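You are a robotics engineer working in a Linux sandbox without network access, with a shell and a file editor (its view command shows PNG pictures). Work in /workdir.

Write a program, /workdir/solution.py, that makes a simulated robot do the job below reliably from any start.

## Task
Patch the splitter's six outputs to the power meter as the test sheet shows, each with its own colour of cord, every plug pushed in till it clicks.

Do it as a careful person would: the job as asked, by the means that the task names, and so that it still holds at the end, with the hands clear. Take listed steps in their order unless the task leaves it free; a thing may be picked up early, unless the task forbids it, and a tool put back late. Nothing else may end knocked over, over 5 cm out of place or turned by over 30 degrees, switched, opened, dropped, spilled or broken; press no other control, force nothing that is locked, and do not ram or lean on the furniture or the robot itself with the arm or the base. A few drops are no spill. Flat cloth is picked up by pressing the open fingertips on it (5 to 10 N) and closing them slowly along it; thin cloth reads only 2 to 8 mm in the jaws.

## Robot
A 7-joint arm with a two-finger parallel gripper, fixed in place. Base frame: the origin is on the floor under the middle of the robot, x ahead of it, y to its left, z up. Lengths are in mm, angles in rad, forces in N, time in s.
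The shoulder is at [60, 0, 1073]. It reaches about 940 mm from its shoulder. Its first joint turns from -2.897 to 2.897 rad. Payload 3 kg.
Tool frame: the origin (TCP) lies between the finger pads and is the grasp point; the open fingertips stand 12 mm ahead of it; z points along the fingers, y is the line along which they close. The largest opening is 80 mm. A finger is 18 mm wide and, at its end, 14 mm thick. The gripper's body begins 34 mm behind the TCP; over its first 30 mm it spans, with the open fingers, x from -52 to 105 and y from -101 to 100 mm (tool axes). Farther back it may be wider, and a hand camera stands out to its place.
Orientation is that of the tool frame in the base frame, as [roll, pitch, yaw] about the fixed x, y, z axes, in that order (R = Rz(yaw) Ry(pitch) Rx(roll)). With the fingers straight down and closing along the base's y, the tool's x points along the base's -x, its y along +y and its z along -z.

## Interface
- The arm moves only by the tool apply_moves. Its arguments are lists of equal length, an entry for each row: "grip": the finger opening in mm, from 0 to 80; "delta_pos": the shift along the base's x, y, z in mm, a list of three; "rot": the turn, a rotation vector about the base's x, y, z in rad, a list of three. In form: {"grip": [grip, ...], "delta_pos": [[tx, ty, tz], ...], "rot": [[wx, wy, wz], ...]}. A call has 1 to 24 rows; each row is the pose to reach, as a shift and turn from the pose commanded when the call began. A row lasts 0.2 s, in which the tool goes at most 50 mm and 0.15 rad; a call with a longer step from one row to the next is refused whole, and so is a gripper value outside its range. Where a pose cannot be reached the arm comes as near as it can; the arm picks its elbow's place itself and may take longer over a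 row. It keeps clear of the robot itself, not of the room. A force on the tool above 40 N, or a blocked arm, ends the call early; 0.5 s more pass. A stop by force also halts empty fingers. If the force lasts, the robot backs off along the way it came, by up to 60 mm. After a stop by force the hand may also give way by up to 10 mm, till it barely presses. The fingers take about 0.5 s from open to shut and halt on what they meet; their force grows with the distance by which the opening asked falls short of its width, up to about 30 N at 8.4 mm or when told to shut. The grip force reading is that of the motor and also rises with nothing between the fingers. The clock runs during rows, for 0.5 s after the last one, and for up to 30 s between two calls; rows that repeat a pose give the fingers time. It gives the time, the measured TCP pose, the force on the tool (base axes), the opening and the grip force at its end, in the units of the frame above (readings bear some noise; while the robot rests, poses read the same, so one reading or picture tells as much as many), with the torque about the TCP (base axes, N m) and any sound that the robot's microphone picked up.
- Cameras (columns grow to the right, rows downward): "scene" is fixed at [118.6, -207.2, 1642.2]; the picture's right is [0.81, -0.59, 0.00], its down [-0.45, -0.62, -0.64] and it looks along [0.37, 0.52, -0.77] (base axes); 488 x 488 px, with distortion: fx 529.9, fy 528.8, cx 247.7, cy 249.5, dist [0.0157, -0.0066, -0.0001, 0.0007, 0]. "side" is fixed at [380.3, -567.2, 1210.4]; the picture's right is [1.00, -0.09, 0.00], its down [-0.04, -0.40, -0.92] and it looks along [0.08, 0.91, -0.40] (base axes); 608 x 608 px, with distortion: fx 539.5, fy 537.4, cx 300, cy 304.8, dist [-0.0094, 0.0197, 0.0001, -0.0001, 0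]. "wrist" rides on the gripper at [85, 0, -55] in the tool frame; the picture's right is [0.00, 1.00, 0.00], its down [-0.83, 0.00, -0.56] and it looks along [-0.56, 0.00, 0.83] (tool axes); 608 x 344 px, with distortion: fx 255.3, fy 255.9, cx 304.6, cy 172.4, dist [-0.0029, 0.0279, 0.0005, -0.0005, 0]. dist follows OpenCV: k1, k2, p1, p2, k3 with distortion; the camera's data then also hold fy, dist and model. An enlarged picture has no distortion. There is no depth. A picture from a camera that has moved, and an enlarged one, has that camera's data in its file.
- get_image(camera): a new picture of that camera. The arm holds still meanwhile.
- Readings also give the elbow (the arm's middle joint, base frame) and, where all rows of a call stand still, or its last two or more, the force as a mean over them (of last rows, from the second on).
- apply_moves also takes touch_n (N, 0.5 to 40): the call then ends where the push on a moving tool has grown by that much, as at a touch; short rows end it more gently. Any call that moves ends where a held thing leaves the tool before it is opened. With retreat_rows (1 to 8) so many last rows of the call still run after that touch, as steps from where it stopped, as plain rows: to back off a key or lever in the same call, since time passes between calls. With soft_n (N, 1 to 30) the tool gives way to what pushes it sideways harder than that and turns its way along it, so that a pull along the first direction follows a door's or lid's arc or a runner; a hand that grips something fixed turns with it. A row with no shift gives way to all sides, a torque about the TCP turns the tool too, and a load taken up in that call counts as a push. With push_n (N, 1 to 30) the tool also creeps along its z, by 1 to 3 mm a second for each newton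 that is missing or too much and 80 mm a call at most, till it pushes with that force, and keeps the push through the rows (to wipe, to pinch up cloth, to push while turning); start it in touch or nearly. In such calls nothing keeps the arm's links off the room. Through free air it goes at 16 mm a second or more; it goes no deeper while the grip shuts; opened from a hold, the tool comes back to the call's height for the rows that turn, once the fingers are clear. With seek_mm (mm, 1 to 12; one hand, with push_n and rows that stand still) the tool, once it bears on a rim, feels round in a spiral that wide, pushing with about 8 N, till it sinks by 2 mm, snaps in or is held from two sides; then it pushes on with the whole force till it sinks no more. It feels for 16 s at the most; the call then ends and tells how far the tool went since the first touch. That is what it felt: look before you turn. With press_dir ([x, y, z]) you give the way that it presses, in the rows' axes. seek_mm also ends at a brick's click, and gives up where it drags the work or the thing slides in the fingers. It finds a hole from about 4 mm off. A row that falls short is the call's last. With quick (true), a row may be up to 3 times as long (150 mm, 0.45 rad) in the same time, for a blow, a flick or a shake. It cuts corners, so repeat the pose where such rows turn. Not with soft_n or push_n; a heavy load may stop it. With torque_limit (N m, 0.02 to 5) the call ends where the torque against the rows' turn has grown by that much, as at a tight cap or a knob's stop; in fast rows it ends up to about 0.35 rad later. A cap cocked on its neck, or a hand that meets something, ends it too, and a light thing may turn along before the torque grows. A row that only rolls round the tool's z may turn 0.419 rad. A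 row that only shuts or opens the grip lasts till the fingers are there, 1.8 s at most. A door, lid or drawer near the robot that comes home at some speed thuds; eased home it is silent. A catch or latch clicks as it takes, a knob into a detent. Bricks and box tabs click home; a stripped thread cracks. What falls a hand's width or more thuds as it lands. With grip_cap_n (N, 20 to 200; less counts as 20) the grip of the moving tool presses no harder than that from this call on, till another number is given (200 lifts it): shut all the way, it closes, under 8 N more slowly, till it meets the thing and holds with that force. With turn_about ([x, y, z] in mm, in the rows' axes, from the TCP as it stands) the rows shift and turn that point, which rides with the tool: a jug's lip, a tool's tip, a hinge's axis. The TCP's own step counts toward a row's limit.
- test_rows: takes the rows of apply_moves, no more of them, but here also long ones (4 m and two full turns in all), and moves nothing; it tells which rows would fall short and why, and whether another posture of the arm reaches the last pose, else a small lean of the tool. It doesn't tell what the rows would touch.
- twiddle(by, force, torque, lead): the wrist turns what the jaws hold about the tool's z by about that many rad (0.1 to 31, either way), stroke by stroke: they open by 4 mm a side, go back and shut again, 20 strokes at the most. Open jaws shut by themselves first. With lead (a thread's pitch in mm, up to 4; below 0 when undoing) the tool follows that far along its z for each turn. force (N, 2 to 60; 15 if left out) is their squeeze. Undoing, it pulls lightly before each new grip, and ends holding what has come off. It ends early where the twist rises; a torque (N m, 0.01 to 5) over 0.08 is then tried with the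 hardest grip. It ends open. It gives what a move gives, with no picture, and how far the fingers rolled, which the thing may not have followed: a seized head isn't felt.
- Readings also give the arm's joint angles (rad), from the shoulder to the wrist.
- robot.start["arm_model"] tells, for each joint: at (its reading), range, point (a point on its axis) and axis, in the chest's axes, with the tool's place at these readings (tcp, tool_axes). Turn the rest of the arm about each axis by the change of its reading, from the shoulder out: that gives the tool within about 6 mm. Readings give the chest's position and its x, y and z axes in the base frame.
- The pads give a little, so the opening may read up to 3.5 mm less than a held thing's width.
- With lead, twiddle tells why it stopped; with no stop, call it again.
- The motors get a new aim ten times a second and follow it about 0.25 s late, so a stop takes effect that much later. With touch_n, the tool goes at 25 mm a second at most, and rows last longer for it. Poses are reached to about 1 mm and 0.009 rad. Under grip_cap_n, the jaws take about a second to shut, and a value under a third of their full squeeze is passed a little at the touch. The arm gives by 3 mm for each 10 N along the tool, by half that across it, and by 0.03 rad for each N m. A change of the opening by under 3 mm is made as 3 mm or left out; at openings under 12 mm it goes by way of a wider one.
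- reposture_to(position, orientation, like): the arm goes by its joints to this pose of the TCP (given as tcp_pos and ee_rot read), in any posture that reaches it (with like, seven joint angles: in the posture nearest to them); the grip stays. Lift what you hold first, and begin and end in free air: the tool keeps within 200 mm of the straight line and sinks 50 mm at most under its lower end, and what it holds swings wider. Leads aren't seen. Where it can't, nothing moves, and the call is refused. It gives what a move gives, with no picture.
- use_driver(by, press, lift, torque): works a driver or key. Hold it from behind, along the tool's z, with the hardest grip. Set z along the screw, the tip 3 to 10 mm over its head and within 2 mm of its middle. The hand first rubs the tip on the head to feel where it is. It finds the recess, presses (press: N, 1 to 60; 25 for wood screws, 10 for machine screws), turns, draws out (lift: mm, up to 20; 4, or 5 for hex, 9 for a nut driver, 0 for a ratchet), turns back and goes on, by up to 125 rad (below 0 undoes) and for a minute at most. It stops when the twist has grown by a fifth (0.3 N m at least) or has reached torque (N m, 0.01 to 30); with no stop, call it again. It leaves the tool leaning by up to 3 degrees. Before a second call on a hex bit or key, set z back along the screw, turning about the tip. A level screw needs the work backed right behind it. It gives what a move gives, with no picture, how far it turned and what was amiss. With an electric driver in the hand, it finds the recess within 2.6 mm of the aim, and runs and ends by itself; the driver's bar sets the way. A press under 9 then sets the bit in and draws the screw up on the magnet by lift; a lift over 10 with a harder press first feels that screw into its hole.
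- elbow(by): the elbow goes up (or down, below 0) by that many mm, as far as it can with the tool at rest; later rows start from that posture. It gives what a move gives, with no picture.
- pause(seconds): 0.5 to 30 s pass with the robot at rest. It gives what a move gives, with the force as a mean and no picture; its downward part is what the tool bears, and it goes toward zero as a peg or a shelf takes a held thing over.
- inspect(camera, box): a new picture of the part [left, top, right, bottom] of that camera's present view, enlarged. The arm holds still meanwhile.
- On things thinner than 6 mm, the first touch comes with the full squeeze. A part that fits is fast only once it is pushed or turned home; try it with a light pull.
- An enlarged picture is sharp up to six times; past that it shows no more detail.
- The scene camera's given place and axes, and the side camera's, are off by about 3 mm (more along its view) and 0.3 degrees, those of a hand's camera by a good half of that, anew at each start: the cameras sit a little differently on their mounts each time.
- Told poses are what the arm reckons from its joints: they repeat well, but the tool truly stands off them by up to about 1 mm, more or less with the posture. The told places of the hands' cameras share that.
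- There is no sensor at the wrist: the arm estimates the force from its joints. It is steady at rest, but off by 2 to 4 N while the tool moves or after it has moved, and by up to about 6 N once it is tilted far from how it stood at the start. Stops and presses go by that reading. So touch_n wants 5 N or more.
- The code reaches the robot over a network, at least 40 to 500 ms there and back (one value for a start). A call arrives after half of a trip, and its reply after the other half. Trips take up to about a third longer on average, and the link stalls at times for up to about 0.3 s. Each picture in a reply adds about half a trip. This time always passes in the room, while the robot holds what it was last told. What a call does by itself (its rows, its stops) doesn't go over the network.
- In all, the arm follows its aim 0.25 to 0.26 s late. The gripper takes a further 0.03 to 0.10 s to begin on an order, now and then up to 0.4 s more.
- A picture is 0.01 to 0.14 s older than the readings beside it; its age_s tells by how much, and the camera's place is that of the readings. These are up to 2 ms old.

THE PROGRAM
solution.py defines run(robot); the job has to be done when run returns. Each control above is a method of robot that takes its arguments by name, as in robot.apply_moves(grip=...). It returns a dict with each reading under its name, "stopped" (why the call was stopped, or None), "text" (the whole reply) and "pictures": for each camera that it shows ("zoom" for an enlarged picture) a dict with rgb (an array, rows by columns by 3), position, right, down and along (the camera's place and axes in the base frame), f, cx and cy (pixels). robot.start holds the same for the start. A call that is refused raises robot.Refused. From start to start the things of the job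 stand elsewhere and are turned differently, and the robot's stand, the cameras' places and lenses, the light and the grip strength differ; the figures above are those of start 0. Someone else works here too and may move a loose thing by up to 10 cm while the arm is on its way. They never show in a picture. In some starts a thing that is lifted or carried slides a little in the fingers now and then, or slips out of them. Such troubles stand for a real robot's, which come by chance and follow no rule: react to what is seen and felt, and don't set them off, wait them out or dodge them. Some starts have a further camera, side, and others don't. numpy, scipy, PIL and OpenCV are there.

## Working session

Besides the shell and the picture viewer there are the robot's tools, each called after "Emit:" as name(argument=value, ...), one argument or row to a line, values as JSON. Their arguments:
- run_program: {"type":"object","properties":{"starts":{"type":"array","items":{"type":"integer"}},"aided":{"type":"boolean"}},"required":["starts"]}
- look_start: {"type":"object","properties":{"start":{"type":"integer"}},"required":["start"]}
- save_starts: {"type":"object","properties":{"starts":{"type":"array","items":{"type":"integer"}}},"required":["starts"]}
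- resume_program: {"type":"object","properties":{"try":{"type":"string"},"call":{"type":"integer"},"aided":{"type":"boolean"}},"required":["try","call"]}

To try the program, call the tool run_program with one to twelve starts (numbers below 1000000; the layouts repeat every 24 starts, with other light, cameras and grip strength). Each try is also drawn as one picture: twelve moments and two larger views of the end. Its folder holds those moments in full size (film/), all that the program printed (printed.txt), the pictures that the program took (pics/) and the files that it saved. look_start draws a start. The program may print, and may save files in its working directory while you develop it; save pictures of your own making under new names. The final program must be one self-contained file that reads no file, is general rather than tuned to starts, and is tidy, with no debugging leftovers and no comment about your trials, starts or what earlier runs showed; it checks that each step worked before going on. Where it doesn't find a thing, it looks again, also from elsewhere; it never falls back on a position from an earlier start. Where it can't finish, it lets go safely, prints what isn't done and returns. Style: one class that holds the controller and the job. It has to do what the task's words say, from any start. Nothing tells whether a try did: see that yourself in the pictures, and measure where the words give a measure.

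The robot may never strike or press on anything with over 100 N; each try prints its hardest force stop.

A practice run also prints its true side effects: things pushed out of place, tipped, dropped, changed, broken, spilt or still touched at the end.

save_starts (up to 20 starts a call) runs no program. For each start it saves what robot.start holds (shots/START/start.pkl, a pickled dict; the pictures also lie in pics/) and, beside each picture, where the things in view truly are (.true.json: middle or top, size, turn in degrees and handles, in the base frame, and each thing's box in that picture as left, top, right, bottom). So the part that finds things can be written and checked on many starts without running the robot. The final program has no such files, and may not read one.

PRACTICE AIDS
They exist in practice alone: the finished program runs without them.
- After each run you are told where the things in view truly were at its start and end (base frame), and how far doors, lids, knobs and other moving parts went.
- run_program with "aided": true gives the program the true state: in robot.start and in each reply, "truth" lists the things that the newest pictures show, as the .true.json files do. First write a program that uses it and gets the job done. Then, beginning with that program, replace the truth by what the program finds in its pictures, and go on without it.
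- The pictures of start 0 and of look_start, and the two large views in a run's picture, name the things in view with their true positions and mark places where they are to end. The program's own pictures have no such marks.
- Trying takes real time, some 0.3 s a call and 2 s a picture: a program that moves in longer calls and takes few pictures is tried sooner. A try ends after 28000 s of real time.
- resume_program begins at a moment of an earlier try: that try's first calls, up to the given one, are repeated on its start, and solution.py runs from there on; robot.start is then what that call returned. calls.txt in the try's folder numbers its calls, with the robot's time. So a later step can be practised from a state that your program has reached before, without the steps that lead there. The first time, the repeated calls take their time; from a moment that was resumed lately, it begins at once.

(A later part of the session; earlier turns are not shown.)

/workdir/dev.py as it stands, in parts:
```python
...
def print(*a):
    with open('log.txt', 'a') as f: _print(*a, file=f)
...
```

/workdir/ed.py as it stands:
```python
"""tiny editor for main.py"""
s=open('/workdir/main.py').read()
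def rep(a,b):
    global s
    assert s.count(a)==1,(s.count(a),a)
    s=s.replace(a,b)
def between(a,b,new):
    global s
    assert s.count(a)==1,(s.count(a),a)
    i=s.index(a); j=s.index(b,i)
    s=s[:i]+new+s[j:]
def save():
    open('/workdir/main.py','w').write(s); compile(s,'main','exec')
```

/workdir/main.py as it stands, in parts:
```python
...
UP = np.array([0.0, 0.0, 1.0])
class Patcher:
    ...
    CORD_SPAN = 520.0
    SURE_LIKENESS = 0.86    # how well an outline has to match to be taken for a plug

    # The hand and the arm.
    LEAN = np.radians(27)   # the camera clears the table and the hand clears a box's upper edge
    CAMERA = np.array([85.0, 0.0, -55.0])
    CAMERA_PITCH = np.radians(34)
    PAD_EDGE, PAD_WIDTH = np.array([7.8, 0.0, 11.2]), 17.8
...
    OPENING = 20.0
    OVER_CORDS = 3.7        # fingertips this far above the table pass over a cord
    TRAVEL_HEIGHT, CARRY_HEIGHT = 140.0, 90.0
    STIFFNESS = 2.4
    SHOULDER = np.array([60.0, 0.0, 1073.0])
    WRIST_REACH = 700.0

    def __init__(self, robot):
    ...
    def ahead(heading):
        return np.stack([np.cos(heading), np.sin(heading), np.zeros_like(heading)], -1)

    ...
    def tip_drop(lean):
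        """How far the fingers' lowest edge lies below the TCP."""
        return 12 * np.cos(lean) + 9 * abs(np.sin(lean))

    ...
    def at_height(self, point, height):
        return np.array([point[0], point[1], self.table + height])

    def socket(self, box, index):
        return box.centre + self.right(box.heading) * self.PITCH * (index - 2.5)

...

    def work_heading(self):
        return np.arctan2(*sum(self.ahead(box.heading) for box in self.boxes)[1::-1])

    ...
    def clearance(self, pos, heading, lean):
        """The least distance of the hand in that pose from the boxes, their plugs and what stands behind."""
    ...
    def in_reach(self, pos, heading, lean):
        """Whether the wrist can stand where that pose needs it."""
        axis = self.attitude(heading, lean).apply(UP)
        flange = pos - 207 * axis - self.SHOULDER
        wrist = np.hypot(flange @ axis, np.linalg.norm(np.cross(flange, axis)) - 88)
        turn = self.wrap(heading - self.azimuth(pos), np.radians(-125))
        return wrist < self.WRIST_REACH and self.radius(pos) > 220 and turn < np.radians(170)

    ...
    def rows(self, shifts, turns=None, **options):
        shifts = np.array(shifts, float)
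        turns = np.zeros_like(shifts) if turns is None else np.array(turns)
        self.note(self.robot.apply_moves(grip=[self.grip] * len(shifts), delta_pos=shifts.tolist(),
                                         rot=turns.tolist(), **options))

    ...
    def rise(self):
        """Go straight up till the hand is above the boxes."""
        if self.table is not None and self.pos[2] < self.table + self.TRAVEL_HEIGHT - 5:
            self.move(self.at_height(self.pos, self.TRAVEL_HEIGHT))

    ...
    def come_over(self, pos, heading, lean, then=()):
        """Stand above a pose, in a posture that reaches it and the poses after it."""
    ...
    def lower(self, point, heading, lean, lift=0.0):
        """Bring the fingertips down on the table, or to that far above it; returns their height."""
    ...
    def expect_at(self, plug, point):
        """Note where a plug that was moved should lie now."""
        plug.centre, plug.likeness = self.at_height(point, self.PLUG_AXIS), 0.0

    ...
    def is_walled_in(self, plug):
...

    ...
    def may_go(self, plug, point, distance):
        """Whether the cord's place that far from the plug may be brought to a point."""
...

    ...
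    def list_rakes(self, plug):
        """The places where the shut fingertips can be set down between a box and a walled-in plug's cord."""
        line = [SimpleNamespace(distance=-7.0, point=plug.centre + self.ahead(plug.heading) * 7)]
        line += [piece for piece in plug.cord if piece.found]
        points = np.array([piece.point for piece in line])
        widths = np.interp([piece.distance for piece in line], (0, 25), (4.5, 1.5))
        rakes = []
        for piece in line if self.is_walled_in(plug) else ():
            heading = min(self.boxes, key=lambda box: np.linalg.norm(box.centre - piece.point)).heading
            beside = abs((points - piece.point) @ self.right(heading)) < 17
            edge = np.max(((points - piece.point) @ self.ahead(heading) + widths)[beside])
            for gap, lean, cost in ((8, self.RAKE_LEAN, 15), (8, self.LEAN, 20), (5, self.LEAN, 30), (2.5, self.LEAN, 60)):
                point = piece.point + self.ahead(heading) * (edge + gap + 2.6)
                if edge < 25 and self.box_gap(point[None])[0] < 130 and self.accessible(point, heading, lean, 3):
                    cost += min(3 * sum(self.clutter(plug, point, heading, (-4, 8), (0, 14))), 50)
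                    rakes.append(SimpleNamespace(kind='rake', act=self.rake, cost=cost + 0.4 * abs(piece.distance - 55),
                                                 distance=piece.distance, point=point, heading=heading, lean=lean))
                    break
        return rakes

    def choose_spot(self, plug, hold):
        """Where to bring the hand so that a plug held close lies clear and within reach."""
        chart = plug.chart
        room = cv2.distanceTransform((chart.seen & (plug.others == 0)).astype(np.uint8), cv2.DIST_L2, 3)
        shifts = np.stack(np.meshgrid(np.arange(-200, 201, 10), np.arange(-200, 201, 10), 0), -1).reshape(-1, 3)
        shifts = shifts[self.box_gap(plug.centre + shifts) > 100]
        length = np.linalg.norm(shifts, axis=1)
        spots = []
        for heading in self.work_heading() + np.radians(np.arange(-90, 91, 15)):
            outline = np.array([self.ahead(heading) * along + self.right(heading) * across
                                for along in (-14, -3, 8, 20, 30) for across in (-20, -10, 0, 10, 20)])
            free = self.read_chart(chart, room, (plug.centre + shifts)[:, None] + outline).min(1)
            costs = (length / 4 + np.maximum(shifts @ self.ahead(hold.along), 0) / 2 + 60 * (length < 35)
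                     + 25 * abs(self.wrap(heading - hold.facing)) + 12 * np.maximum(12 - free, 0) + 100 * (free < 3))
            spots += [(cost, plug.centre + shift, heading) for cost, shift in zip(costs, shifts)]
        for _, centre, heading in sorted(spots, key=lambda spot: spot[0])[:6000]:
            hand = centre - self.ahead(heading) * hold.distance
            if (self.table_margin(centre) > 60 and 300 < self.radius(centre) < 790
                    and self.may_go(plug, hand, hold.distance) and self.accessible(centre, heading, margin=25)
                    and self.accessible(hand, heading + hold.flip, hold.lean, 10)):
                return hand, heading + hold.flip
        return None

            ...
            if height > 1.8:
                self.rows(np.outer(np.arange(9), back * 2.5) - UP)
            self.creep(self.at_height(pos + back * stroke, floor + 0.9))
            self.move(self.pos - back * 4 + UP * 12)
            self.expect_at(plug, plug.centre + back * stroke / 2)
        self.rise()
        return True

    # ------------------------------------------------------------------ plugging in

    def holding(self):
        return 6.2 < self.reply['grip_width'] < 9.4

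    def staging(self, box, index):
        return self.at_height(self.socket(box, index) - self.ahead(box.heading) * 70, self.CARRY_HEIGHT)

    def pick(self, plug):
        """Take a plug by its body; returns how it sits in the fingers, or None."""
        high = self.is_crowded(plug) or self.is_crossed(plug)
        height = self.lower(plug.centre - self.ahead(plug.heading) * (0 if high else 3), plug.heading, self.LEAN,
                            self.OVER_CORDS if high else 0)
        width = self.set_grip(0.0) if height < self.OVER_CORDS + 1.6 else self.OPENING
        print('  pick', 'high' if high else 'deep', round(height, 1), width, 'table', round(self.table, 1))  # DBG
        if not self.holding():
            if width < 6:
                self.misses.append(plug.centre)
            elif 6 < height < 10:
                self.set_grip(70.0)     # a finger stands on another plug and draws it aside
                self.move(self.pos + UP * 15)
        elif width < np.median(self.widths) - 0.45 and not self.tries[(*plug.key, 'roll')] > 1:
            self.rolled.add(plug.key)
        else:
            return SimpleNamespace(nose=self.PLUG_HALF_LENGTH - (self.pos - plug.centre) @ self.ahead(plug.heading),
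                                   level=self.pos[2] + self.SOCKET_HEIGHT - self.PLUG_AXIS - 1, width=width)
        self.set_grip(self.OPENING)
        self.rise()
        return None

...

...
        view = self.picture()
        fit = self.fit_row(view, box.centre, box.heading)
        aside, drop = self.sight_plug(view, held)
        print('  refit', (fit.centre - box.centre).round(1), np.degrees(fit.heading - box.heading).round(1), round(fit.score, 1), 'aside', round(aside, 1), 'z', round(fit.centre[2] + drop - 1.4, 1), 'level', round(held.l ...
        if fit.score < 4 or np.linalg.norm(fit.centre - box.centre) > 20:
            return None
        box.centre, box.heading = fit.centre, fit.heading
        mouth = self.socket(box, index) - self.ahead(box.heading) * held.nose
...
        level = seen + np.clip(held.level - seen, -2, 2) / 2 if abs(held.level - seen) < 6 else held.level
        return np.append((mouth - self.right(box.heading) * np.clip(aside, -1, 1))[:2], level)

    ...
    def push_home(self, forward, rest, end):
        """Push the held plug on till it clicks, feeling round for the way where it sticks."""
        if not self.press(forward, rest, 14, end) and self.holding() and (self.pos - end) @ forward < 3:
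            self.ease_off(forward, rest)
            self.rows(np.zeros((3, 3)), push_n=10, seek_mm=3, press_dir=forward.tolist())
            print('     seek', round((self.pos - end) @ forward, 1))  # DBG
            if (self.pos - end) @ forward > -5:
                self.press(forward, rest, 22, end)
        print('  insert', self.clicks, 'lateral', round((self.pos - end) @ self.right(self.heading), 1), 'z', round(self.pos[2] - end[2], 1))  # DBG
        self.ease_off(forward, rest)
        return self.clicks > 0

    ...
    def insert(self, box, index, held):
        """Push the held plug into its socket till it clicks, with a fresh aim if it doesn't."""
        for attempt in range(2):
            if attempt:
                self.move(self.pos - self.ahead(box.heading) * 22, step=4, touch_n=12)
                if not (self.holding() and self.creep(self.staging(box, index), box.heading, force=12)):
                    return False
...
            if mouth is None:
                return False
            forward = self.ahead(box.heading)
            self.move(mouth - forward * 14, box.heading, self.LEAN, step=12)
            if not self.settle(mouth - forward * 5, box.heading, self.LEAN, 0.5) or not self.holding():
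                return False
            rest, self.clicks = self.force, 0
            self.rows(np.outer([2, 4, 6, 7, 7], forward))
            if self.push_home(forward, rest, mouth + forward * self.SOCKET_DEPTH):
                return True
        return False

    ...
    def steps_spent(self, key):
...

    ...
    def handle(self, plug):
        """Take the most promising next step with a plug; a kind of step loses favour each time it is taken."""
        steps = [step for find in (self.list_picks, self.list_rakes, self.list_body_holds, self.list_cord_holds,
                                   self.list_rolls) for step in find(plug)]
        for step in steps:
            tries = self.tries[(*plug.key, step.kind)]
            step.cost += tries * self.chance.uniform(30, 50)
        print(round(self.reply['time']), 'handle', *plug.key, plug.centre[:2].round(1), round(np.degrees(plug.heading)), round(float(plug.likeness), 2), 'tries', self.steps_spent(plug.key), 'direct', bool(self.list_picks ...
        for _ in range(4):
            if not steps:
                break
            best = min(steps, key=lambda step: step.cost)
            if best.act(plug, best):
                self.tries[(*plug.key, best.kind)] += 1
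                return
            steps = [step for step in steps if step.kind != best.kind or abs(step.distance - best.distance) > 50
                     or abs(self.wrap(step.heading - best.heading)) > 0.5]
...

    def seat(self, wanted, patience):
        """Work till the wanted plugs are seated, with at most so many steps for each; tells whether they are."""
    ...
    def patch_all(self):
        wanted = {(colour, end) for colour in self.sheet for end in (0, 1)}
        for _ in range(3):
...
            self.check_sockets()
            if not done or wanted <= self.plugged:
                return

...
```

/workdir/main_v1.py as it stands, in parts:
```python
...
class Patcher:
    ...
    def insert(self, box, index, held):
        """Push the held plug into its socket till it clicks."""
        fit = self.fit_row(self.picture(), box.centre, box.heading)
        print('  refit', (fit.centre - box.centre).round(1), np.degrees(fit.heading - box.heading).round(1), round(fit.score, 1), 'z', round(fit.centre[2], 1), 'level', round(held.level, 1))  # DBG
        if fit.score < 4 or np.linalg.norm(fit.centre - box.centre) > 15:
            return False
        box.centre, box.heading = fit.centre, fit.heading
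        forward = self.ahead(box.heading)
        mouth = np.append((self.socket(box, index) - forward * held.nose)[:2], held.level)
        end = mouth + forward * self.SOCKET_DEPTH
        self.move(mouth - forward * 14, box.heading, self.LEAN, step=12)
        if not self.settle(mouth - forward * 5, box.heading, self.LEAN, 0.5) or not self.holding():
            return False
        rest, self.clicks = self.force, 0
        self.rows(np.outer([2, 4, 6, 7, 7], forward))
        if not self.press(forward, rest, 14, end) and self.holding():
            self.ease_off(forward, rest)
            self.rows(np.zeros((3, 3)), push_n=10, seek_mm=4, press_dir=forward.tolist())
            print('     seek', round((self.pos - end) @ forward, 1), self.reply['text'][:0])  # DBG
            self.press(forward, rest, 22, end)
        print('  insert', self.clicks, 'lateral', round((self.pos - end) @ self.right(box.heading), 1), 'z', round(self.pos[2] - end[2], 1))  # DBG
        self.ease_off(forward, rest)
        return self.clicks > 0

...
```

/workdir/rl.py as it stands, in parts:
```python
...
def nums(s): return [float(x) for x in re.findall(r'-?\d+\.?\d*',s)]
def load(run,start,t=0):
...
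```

```bash
cd /workdir && grep wall runs/043*/log.txt | cut -c9- | tr '\n' ' '; python3 - <<'E'
from ed import *
rep("self.SOCKET_HEIGHT - self.PLUG_AXIS - 1, width=width)","self.SOCKET_HEIGHT - self.PLUG_AXIS + 0.2, width=width)")
between("        seen = mouth[2] + drop - 1.4","        return np.append((mouth - self.right","        level = held.level + np.clip(mouth[2] + drop + 0.9 - held.level, -trust, trust) * 0.7\n")
rep("round(fit.centre[2] + drop - 1.4, 1)","round(fit.centre[2] + drop + 0.9, 1)")
rep('''    def aim(self, box, index, held):
        """Where the hand has to be for the held plug's nose to meet its socket; None if the box is not there."""''','''    def aim(self, box, index, held, trust):
        """Where the hand has to be for the held plug's nose to meet its socket; None if the box is not there.

        The picture may correct the height that the grasp on the table gave by up to trust.
        """''')
rep("            mouth = self.aim(box, index, held)\n","            mouth = self.aim(box, index, held, 4 if attempt else 1)\n")
rep("push_n=10, seek_mm=3,","push_n=10, seek_mm=4,")
rep("    def choose_spot(self",'''    def list_drags(self, plug):
        """The step that draws a walled-in plug from a box with the shut fingertips pressed on it."""
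        heading = self.nearest_box(plug.centre).heading
        point = plug.centre + self.ahead(plug.heading) * 7 + self.ahead(heading) * 3.5
        pos = self.at_height(point, self.tip_drop(self.DRAG_LEAN) + 2 * self.PLUG_AXIS)
        if not (self.is_walled_in(plug) and self.in_reach(pos, heading, self.DRAG_LEAN)
                and self.clearance(pos, heading, self.DRAG_LEAN) > 2):
            return []
        return [SimpleNamespace(kind='drag', act=self.drag, cost=75, distance=0.0, point=pos, heading=heading)]

    def choose_spot(self''')
rep("            heading = min(self.boxes, key=lambda box: np.linalg.norm(box.centre - piece.point)).heading\n","            heading = self.nearest_box(piece.point).heading\n")
rep("    def work_heading(self):",'''    def nearest_box(self, point):
        return min(self.boxes, key=lambda box: np.linalg.norm(box.centre - point))

    def work_heading(self):''')
rep("FACE_LEAN, RAKE_LEAN, STEEP = np.radians((15, 22, 8))","STEEP, FACE_LEAN, RAKE_LEAN, DRAG_LEAN = np.radians((8, 15, 22, 30))")
rep("    # ------------------------------------------------------------------ plugging in",'''    def drag(self, plug, step):
        """Press on a plug and draw it away from the boxes; tells whether the arm could try."""
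        back = -self.ahead(step.heading)
        self.grip = 0.0
        if not self.come_over(step.point, step.heading, self.DRAG_LEAN):
            return False
        height = self.lower(step.point, step.heading, self.DRAG_LEAN)
        print('  drag height', round(height, 1))  # DBG
        if height < 14 and self.may_go(plug, step.point + back * 64, 0):
            self.rows(np.outer(np.arange(1, 17), back * 4), push_n=5, press_dir=(-UP).tolist())
            self.expect_at(plug, plug.centre + back * 30)
        self.rise()
        return True

    # ------------------------------------------------------------------ plugging in''')
rep("""(self.list_picks, self.list_rakes, self.list_body_holds, self.list_cord_holds,
                                   self.list_rolls)""","""(self.list_picks, self.list_rakes, self.list_drags, self.list_body_holds,
                                   self.list_cord_holds, self.list_rolls)""")
rep("        self.tries[(*plug.key, 'none')] += 3\n","        self.tries[(*plug.key, 'none')] += 5 - self.steps_spent(plug.key) % 5\n")
rep("done = self.seat(wanted, 14)","done = self.seat(wanted, 20)")
save()
E
python3 dev.py
```

```text
_start1/log.txt:  wall -1 red -18.0 0.19 _start20/log.txt:  wall -1 green 64.0 0.76 _start20/log.txt:  wall 1 green -8.0 0.6 _start4/log.txt:  wall -1 green 43.0 0.73 
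```

Emit:
run_program(
  starts=[2,4,14,20],
  aided=true,
)

```text
start 2: the program ran to its end; ended at 1930 s after 962 calls; force stops 5, the hardest at 46 N; side effects: none; picture: runs/044_start2/film.png
truly, at the start (base frame, mm): blue patch cord middle [622.0, 192.0, 742.0]; blue plug middle [666.0, 487.0, 744.0], turned -8.0 degrees; blue plug middle [579.0, -104.0, 744.0], turned 172.0 degrees; orange patch cord middle [442.0, 110.0, 742.0]; orange plug middle [443.0, 408.0, 744.0], turned 0.0 degrees; orange plug middle [442.0, -188.0, 744.0], turned 180.0 degrees; green patch cord middle [630.0, 170.0, 742.0]; green plug middle [619.0, 465.0, 744.0], turned 1.0 degrees; green plug middle [635.0, -126.0, 744.0], turned -178.0 degrees; brown patch cord middle [539.0, 182.0, 742.0]; brown plug middle [561.0, 479.0, 744.0], turned -4.0 degrees; brown plug middle [517.0, -115.0, 744.0], turned 176.0 degrees; red patch cord middle [696.0, 57.0, 742.0]; red plug middle [660.0, 353.0, 744.0], turned 6.0 degrees; red plug middle [735.0, -239.0, 744.0], turned -173.0 degrees; yellow patch cord middle [470.0, 72.0, 742.0]
truly, at the end (base frame, mm): blue patch cord middle [559.0, 161.0, 751.0]; blue plug middle [684.0, 333.0, 782.0], turned -80.0 degrees; blue plug middle [685.0, -14.0, 782.0], turned -116.0 degrees; orange patch cord middle [479.0, 202.0, 748.0]; orange plug middle [691.0, 295.0, 781.0], turned -79.0 degrees; orange plug middle [547.0, 103.0, 744.0], turned -99.0 degrees; green patch cord middle [555.0, 135.0, 751.0]; green plug middle [698.0, 258.0, 782.0], turned -80.0 degrees; green plug middle [650.0, -81.0, 782.0], turned -117.0 degrees; brown patch cord middle [565.0, 155.0, 754.0]; brown plug middle [705.0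, 221.0, 782.0], turned -80.0 degrees; brown plug middle [702.0, 21.0, 782.0], turned -117.0 degrees; red patch cord middle [607.0, 64.0, 755.0]; red plug middle [710.0, 182.0, 781.0], turned -76.0 degrees; red plug middle [690.0, -157.0, 744.0], turned 167.0 degrees; yellow patch cord middle [553.0, 89.0, 755.0]
stopped: cap
not done: the orange plug at channel A, the red plug at channel F
time 1929

start 4: the program ran to its end; ended at 847 s after 499 calls; force stops 1, the hardest at 40 N; side effects: none; picture: runs/044_start4/film.png
truly, at the start (base frame, mm): blue patch cord middle [430.0, 370.0, 742.0]; blue plug middle [417.0, 668.0, 744.0], turned 2.0 degrees; blue plug middle [442.0, 72.0, 744.0], turned -178.0 degrees; orange patch cord middle [328.0, 275.0, 742.0]; orange plug middle [313.0, 573.0, 744.0], turned 3.0 degrees; orange plug middle [344.0, -23.0, 744.0], turned -177.0 degrees; green patch cord middle [559.0, 355.0, 742.0]; green plug middle [602.0, 650.0, 744.0], turned -8.0 degrees; green plug middle [514.0, 60.0, 744.0], turned 173.0 degrees; brown patch cord middle [401.0, 265.0, 742.0]; brown plug middle [360.0, 560.0, 744.0], turned 8.0 degrees; brown plug middle [441.0, -31.0, 744.0], turned -172.0 degrees; red patch cord middle [518.0, 209.0, 742.0]; red plug middle [480.0, 505.0, 744.0], turned 8.0 degrees; red plug middle [563.0, -86.0, 744.0], turned -172.0 degrees; yellow patch cord middle [352.0, 395.0, 742.0]
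truly, at the end (base frame, mm): blue patch cord middle [416.0, 360.0, 755.0]; blue plug middle [536.0, 534.0, 782.0], turned -83.0 degrees; blue plug middle [558.0, 187.0, 781.0], turned -92.0 degrees; orange patch cord middle [416.0, 334.0, 758.0]; orange plug middle [540.0, 497.0, 782.0], turned -84.0 degrees; orange plug middle [561.0, 263.0, 782.0], turned -92.0 degrees; green patch cord middle [497.0, 333.0, 747.0]; green plug middle [606.0, 593.0, 744.0], turned -13.0 degrees; green plug middle [554.0, 111.0, 781.0], turned -93.0 degrees; brown patch cord middle [411.0, 288.0, 755.0]; brown plug middle [550.0, 421.0, 782.0], turned -83.0 degrees; brown plug middle [559.0, 225.0, 782.0], turned -92.0 degrees; red patch cord middle [432.0, 234.0, 751.0]; red plug middle [554.0, 383.0, 782.0], turned -83.0 degrees; red plug middle [554.0, 73.0, 782.0], turned -92.0 degrees; yellow patch cord middle [426.0, 270.0, 756.0]
not done: the green plug at output 3
time 847

start 14: the program ran to its end; ended at 715 s after 389 calls; force stops 2, the hardest at 40 N; side effects: none; picture: runs/044_start14/film.png
truly, at the start (base frame, mm): blue patch cord middle [430.0, -461.0, 742.0]; blue plug middle [727.0, -483.0, 744.0], turned -94.0 degrees; blue plug middle [133.0, -439.0, 744.0], turned 86.0 degrees; orange patch cord middle [377.0, -343.0, 742.0]; orange plug middle [675.0, -342.0, 744.0], turned -90.0 degrees; orange plug middle [79.0, -344.0, 744.0], turned 90.0 degrees; green patch cord middle [323.0, -612.0, 742.0]; green plug middle [618.0, -568.0, 744.0], turned -82.0 degrees; green plug middle [28.0, -656.0, 744.0], turned 98.0 degrees; brown patch cord middle [291.0, -385.0, 742.0]; brown plug middle [586.0, -426.0, 744.0], turned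 -97.0 degrees; brown plug middle [-4.0, -359.0, 744.0], turned 84.0 degrees; red patch cord middle [249.0, -505.0, 742.0]; red plug middle [548.0, -499.0, 744.0], turned -89.0 degrees; red plug middle [-49.0, -512.0, 744.0], turned 91.0 degrees; yellow patch cord middle [280.0, -401.0, 742.0]
truly, at the end (base frame, mm): blue patch cord middle [418.0, -504.0, 759.0]; blue plug middle [614.0, -611.0, 782.0], turned 179.0 degrees; blue plug middle [269.0, -596.0, 782.0], turned 173.0 degrees; orange patch cord middle [469.0, -460.0, 756.0]; orange plug middle [576.0, -611.0, 782.0], turned 180.0 degrees; orange plug middle [345.0, -605.0, 782.0], turned 172.0 degrees; green patch cord middle [349.0, -618.0, 746.0]; green plug middle [538.0, -611.0, 782.0], turned 179.0 degrees; green plug middle [83.0, -659.0, 744.0], turned 85.0 degrees; brown patch cord middle [362.0, -468.0, 756.0]; brown plug middle [500.0, -612.0, 782.0], turned -179.0 degrees; brown plug middle [307.0, -601.0, 782.0], turned 172.0 degrees; red patch cord middle [298.0, -469.0, 755.0]; red plug middle [462.0, -611.0, 782.0], turned 180.0 degrees; red plug middle [156.0, -581.0, 782.0], turned 172.0 degrees; yellow patch cord middle [326.0, -452.0, 755.0]
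not done: the green plug at channel E
time 715

start 20: the program ran to its end; ended at 1857 s after 1144 calls; force stops 0; side effects: none; picture: runs/044_start20/film.png
truly, at the start (base frame, mm): blue patch cord middle [422.0, 450.0, 742.0]; blue plug middle [221.0, 671.0, 744.0], turned 43.0 degrees; blue plug middle [622.0, 229.0, 744.0], turned -138.0 degrees; orange patch cord middle [350.0, 404.0, 742.0]; orange plug middle [166.0, 636.0, 744.0], turned 39.0 degrees; orange plug middle [534.0, 176.0, 744.0], turned -135.0 degrees; green patch cord middle [497.0, 552.0, 742.0]; green plug middle [329.0, 798.0, 744.0], turned 34.0 degrees; green plug middle [667.0, 307.0, 747.0], turned -145.0 degrees; brown patch cord middle [439.0, 300.0, 742.0]; brown plug middle [195.0, 471.0, 744.0], turned 55.0 degrees; brown plug middle [684.0, 129.0, 744.0], turned -125.0 degrees; red patch cord middle [565.0, 386.0, 742.0]; red plug middle [329.0, 568.0, 744.0], turned 51.0 degrees; red plug middle [803.0, 207.0, 744.0], turned -127.0 degrees; yellow patch cord middle [338.0, 503.0, 742.0]
truly, at the end (base frame, mm): blue patch cord middle [410.0, 412.0, 755.0]; blue plug middle [351.0, 640.0, 782.0], turned -40.0 degrees; blue plug middle [617.0, 376.0, 782.0], turned -44.0 degrees; orange patch cord middle [368.0, 421.0, 755.0]; orange plug middle [380.0, 616.0, 782.0], turned -41.0 degrees; orange plug middle [561.0, 428.0, 782.0], turned -44.0 degrees; green patch cord middle [487.0, 467.0, 746.0]; green plug middle [365.0, 731.0, 744.0], turned 25.0 degrees; green plug middle [670.0, 324.0, 781.0], turned -48.0 degrees; brown patch cord middle [429.0, 365.0, 753.0]; brown plug middle [438.0, 567.0, 782.0], turned -40.0 degrees; brown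 plug middle [589.0, 401.0, 780.0], turned -43.0 degrees; red patch cord middle [500.0, 327.0, 753.0]; red plug middle [468.0, 543.0, 782.0], turned -40.0 degrees; red plug middle [698.0, 296.0, 782.0], turned -44.0 degrees; yellow patch cord middle [445.0, 381.0, 755.0]
not done: the green plug at output 3
time 1857
```

```bash
cd /workdir && for s in 4 14 20 2; do echo "== $s"; grep -E "wall|handle by|lift|proud|grip seated" runs/044_start$s/log.txt | cut -c1-120 | head -12; done; grep -B1 -A8 "^table" runs/044_start4/log.txt | cut -c1-100 | tail -7;  ls runs/044_start4/pics | head -40 | tr '\n' ' '
```

```text
== 4
  wall -1 green 44.0 0.69
proud 21.7 (np.float64(114.0), np.float64(13.0))
proud 10.9 None
== 14
  wall 1 green 74.0 0.14
  wall -1 green 39.0 0.96
  wall 1 green 57.0 0.85
proud 60.5 (np.float64(-114.0), np.float64(51.0))
proud 40.7 (np.float64(-114.0), np.float64(33.0))
proud 24.1 (np.float64(-114.0), np.float64(15.0))
== 20
  wall -1 green 64.0 0.73
  wall 1 green -8.0 0.6
proud 11.6 None
  grip seated yellow 1 7.9
  grip seated green 1 8.1
  grip seated orange 1 7.9
  grip seated blue 1 7.9
  grip seated yellow 1 8.1
  grip seated green 1 7.9
  grip seated red 0 7.9
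== 2
  wall 1 red 70.0 0.93
  wall 1 brown 68.0 0.09
proud 29.4 (np.float64(38.0), np.float64(19.0))
proud 17.6 (np.float64(-38.0), np.float64(5.0))
proud 14.0 None
survey 25 missing 0 [('red', 561, -84, -83, 0.98, 138), ('brown', 439, -28, -83, 0.98, 171), ('green
  wall -1 green 44.0 0.69
proud 21.7 (np.float64(114.0), np.float64(13.0))
      @ 44 None stopped in row 13: the force on the tool changed by as much as was ask [1.0, 0.0, -1
remeasured [563.4 439.9 781. ] 6.8 25.9 moved 5.3
proud 10.9 None
53 handle red 0 [479.  504.4] 97 0.99 tries 0 direct False crossed False cord 400 {'rake': 15, 'cord
000_scene.json 000_scene.png 000_side.json 000_side.png 000_wrist.json 000_wrist.png 002_wrist.json 002_wrist.png 004_wrist.json 004_wrist.png 007_wrist.json 007_wrist.png 009_wrist.json 009_wrist.png 010_zoom.json 010_zoom.png 013_wrist.json 013_wrist.png 016_wrist.json 016_wrist.png 018_wrist.json 018_wrist.png 021_wrist.json 021_wrist.png 023_wrist.json 023_wrist.png 026_wrist.json 026_wrist.png 027_zoom.json 027_zoom.png 029_wrist.json 029_wrist.png 030_zoom.json 030_zoom.png 032_wrist.json 032_wrist.png 033_zoom.json 033_zoom.png 036_wrist.json 036_wrist.png 
```

```bash
cd /workdir && sed -n '/def cords_at_wall/,/def lift_off/p' main.py; python3 - <<'E'
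import rl,numpy as np
from types import SimpleNamespace as NS
for s in (4,14,20,2):
    P=rl.load('044',s); P.plugged=set()
    b0=[l for l in open(P.dir+'/log.txt') if l.startswith('box')]
    for b,l in zip(P.boxes,b0): n=rl.nums(l); b.centre=np.array(n[:3])-[0,0,2]; b.heading=np.radians(n[3])
    print(s,[[round(P.clearance(P.socket(b,i)-P.ahead(b.heading)*30+[0,0,10],b.heading,P.LEAN)) for i in range(6)] for b in P.boxes])
E
```

```text
    def cords_at_wall(self, view, corner, forward, outward, side):
        """The cords that come out from under a side wall, which begins at that corner, behind the front foot."""
        depths, snags = np.arange(-20.0, 120.0), []
        strip = corner + depths[:, None, None] * forward + np.arange(6, 16)[:, None] * outward
        rgb = cv2.GaussianBlur(self.colours_at(view, strip), (0, 0), 0.8)
        seen = self.sample(self.open_view(view), self.project(view, strip))
        for colour, tint in self.tints(rgb / np.maximum(median_filter(rgb, (21, 1, 1)), 30)).items():
            profile = np.convolve(np.sort(cv2.dilate(tint * seen, np.ones((7, 1), np.uint8)))[:, 3], np.ones(7) / 7, 'same')
            depth = depths[profile.argmax()]
            if profile.max() > 0.08: print('  wall', side, colour, depth, round(profile.max(), 2))  # DBG
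            if profile.max() > 0.22 and depth > self.FOOT_DEPTHS[0]:
                snags.append(SimpleNamespace(colour=colour, side=side, point=corner + forward * max(depth, 36)))
        return snags

    def find_snags(self, end):
        """The cords that pass under a side wall of a box behind its front foot."""
        box, snags = self.boxes[end], []
        forward, right = self.ahead(box.heading), self.right(box.heading)
        for side in (-1, 1):
            wall = self.at_height(box.centre + right * side * self.BOX_WIDTH / 2, self.PLUG_AXIS)
            eye = wall + right * side * (50 if side == self.outer_side(end) else 10) - forward * 60 + UP * 250
            while self.radius(eye) > 680 and (wall - eye) @ forward < 300:
                eye -= forward * 10
            lean = np.arctan2((wall - eye) @ forward + 50, 250) - self.CAMERA_PITCH + np.radians(6)
            self.grip = 80.0
            self.travel(eye - self.attitude(box.heading, lean).apply(self.CAMERA), box.heading, lean)
            snags += self.cords_at_wall(self.close_up(self.picture(), wall + forward * 50, 150), wall, forward, right * side, side)
        return snags

    def lifted_side(self, end, snags):
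        """The side of a box that is to swing back; 0 if it has to go back as a whole."""
        return self.outer_side(end) * all(snag.side == self.outer_side(end) for snag in snags)

    def list_handles(self, end, snags):
        """The colours whose plug, seated in a box, would serve to lift it off the snags, the best first."""
        box = self.boxes[end]
        best = 2.5 * self.PITCH * self.lifted_side(end, snags)
        colours = [colour for colour in self.sheet if all(snag.colour != colour for snag in snags) and self.clearance(
            self.socket_for(colour, end) - self.ahead(box.heading) * 30 + UP * 10, box.heading, self.LEAN) > 10
            or (colour, end) in self.plugged]
        return sorted(colours, key=lambda colour: abs(self.on_box(box, self.socket_for(colour, end))[1] - best))

    def lift_off(self, colour, end, snags):
4 [[17, 17, 17, 17, 17, 17], [10, 14, 17, 17, 17, 17]]
14 [[3, 3, 3, 3, 1, -30], [3, 3, 3, 3, 3, 3]]
20 [[17, 17, 17, 17, 17, 17], [17, 17, 17, 17, 17, 17]]
2 [[3, 3, 3, 3, 3, 3], [3, 3, 3, 3, 3, 3]]
```

```bash
cd /workdir; wc -l main.py; ls runs | tail -8; cat dev.py; cat ed.py; cat lg.py
```

```text
1562 main.py
042_start4
043_start1
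043_start20
043_start4
044_start14
044_start2
044_start20
044_start4
"""solution.py for development: the debug prints go to a file, so the tool's reply stays short"""
import sys,os
s=open('/workdir/main.py').read(); s=s[:s.index('\ndef run(robot):')]
s=s.replace("UP = np.array([0.0, 0.0, 1.0])","""UP = np.array([0.0, 0.0, 1.0])
_print = print
def print(*a):
    with open('log.txt', 'a') as f: _print(*a, file=f)
    if str(a[0]).startswith(('all twelve', 'not done', 'stopped', 'time')): _print(str(' '.join(map(str, a)))[:160])
""",1)
cap=os.environ.get('CAP','1900')
s=s.replace("    def examine(self, expected):\n","    def examine(self, expected):\n        if self.reply['time'] > %s: raise RuntimeError('cap')\n"%cap,1)
s=s.replace("        print(round(self.reply['time']), 'handle',","""        ts = [t for t in getattr(self, 'truth', None) or [] if t['name'] == plug.colour + ' plug' and np.linalg.norm(np.array(t['centre']) - plug.centre) < 30]
        if ts and (abs(self.wrap(plug.heading - np.radians(ts[0]['yaw'] + 90))) > 0.2 or np.linalg.norm(np.array(ts[0]['centre']) - plug.centre) > 3): print('  truth off', (np.array(ts[0]['centre']) - plug.centre).round(1), round(np.degrees(self.wrap(plug.heading - np.radians(ts[0]['yaw'] + 90)))), ts[0].get('foot_top_z'))
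        print(round(self.reply['time']), 'handle',""",1)
s=s.replace("        self.clicks += str(","        self.truth = reply.get('truth') or getattr(self, 'truth', None)\n        self.clicks += str(",1)
tail=open(sys.argv[1]).read() if len(sys.argv)>1 else "\ndef run(robot):\n    Patcher(robot).run()\n"
open('/workdir/solution.py','w').write(s+'\n'+tail)
"""tiny editor for main.py"""
s=open('/workdir/main.py').read()
def rep(a,b):
    global s
    assert s.count(a)==1,(s.count(a),a)
    s=s.replace(a,b)
def between(a,b,new):
    global s
    assert s.count(a)==1,(s.count(a),a)
    i=s.index(a); j=s.index(b,i)
    s=s[:i]+new+s[j:]
def save():
    open('/workdir/main.py','w').write(s); compile(s,'main','exec')
"""lg.py RUN START [t0 t1]: compact log"""
import sys,re
L=open(f'runs/{sys.argv[1]}_start{sys.argv[2]}/log.txt').read().split('\n')
t0,t1=(int(sys.argv[3]),int(sys.argv[4])) if len(sys.argv)>3 else (0,1e9)
out=[];t=0;prev=''
for l in L:
    l=l.strip()
    if not l or re.match(r'(press|refit|seated|sheet|pads|table|check 0 \[\]|grip seated)',l) or 'snap' in l or 'changed by as much' in l: continue
    m=re.match(r'(\d+) handle (\w+) (\d) \[\s*(\S+)\s+(\S+)\s*\] (\S+) (\S+) tries (\d+) direct (\w+) crossed (\w+)(.*)',l)
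    if m:
        t=int(m[1]); l=f"\n{t} {m[2][:3]}{m[3]} ({float(m[4]):.0f},{float(m[5]):.0f},{m[6]}) {m[7][1:]} t{m[8]}{' D' if m[9]=='True' else ''}{' X' if m[10]=='True' else ''}"
    elif l.startswith('survey'):
        m=re.match(r'survey (\d+) missing (-?\d+)',l); t=int(m[1]); l=f'S{m[2]}'
    else:
        l=re.sub(r'np.float64|table 7[\d.]*|None stopped in row \d*:|the force on the tool |lean 27 |lateral |\.0\b|\.(?=[ \]])','',l)
        l=re.sub(r'the (\w+) plug at (.*) clicked in','OK',l); l=re.sub(r' +',' ',l).replace('[ ','[')
        l=l.replace('relay d ','R').replace(' cost ',' c').replace('height ','h').replace(' width ',' w').replace('not there','no').replace(' skew ',' sk')[:110]
    if t0<=t<=t1: out.append(l)
s=' |'.join(out); s=re.sub(r'((?: \|S\d \|no \w+ )\[[^\]]*\])(?: \|S\d \|no \w+ \[[^\]]*\]){2,}',r'\1 ...',s)
print(s)
```

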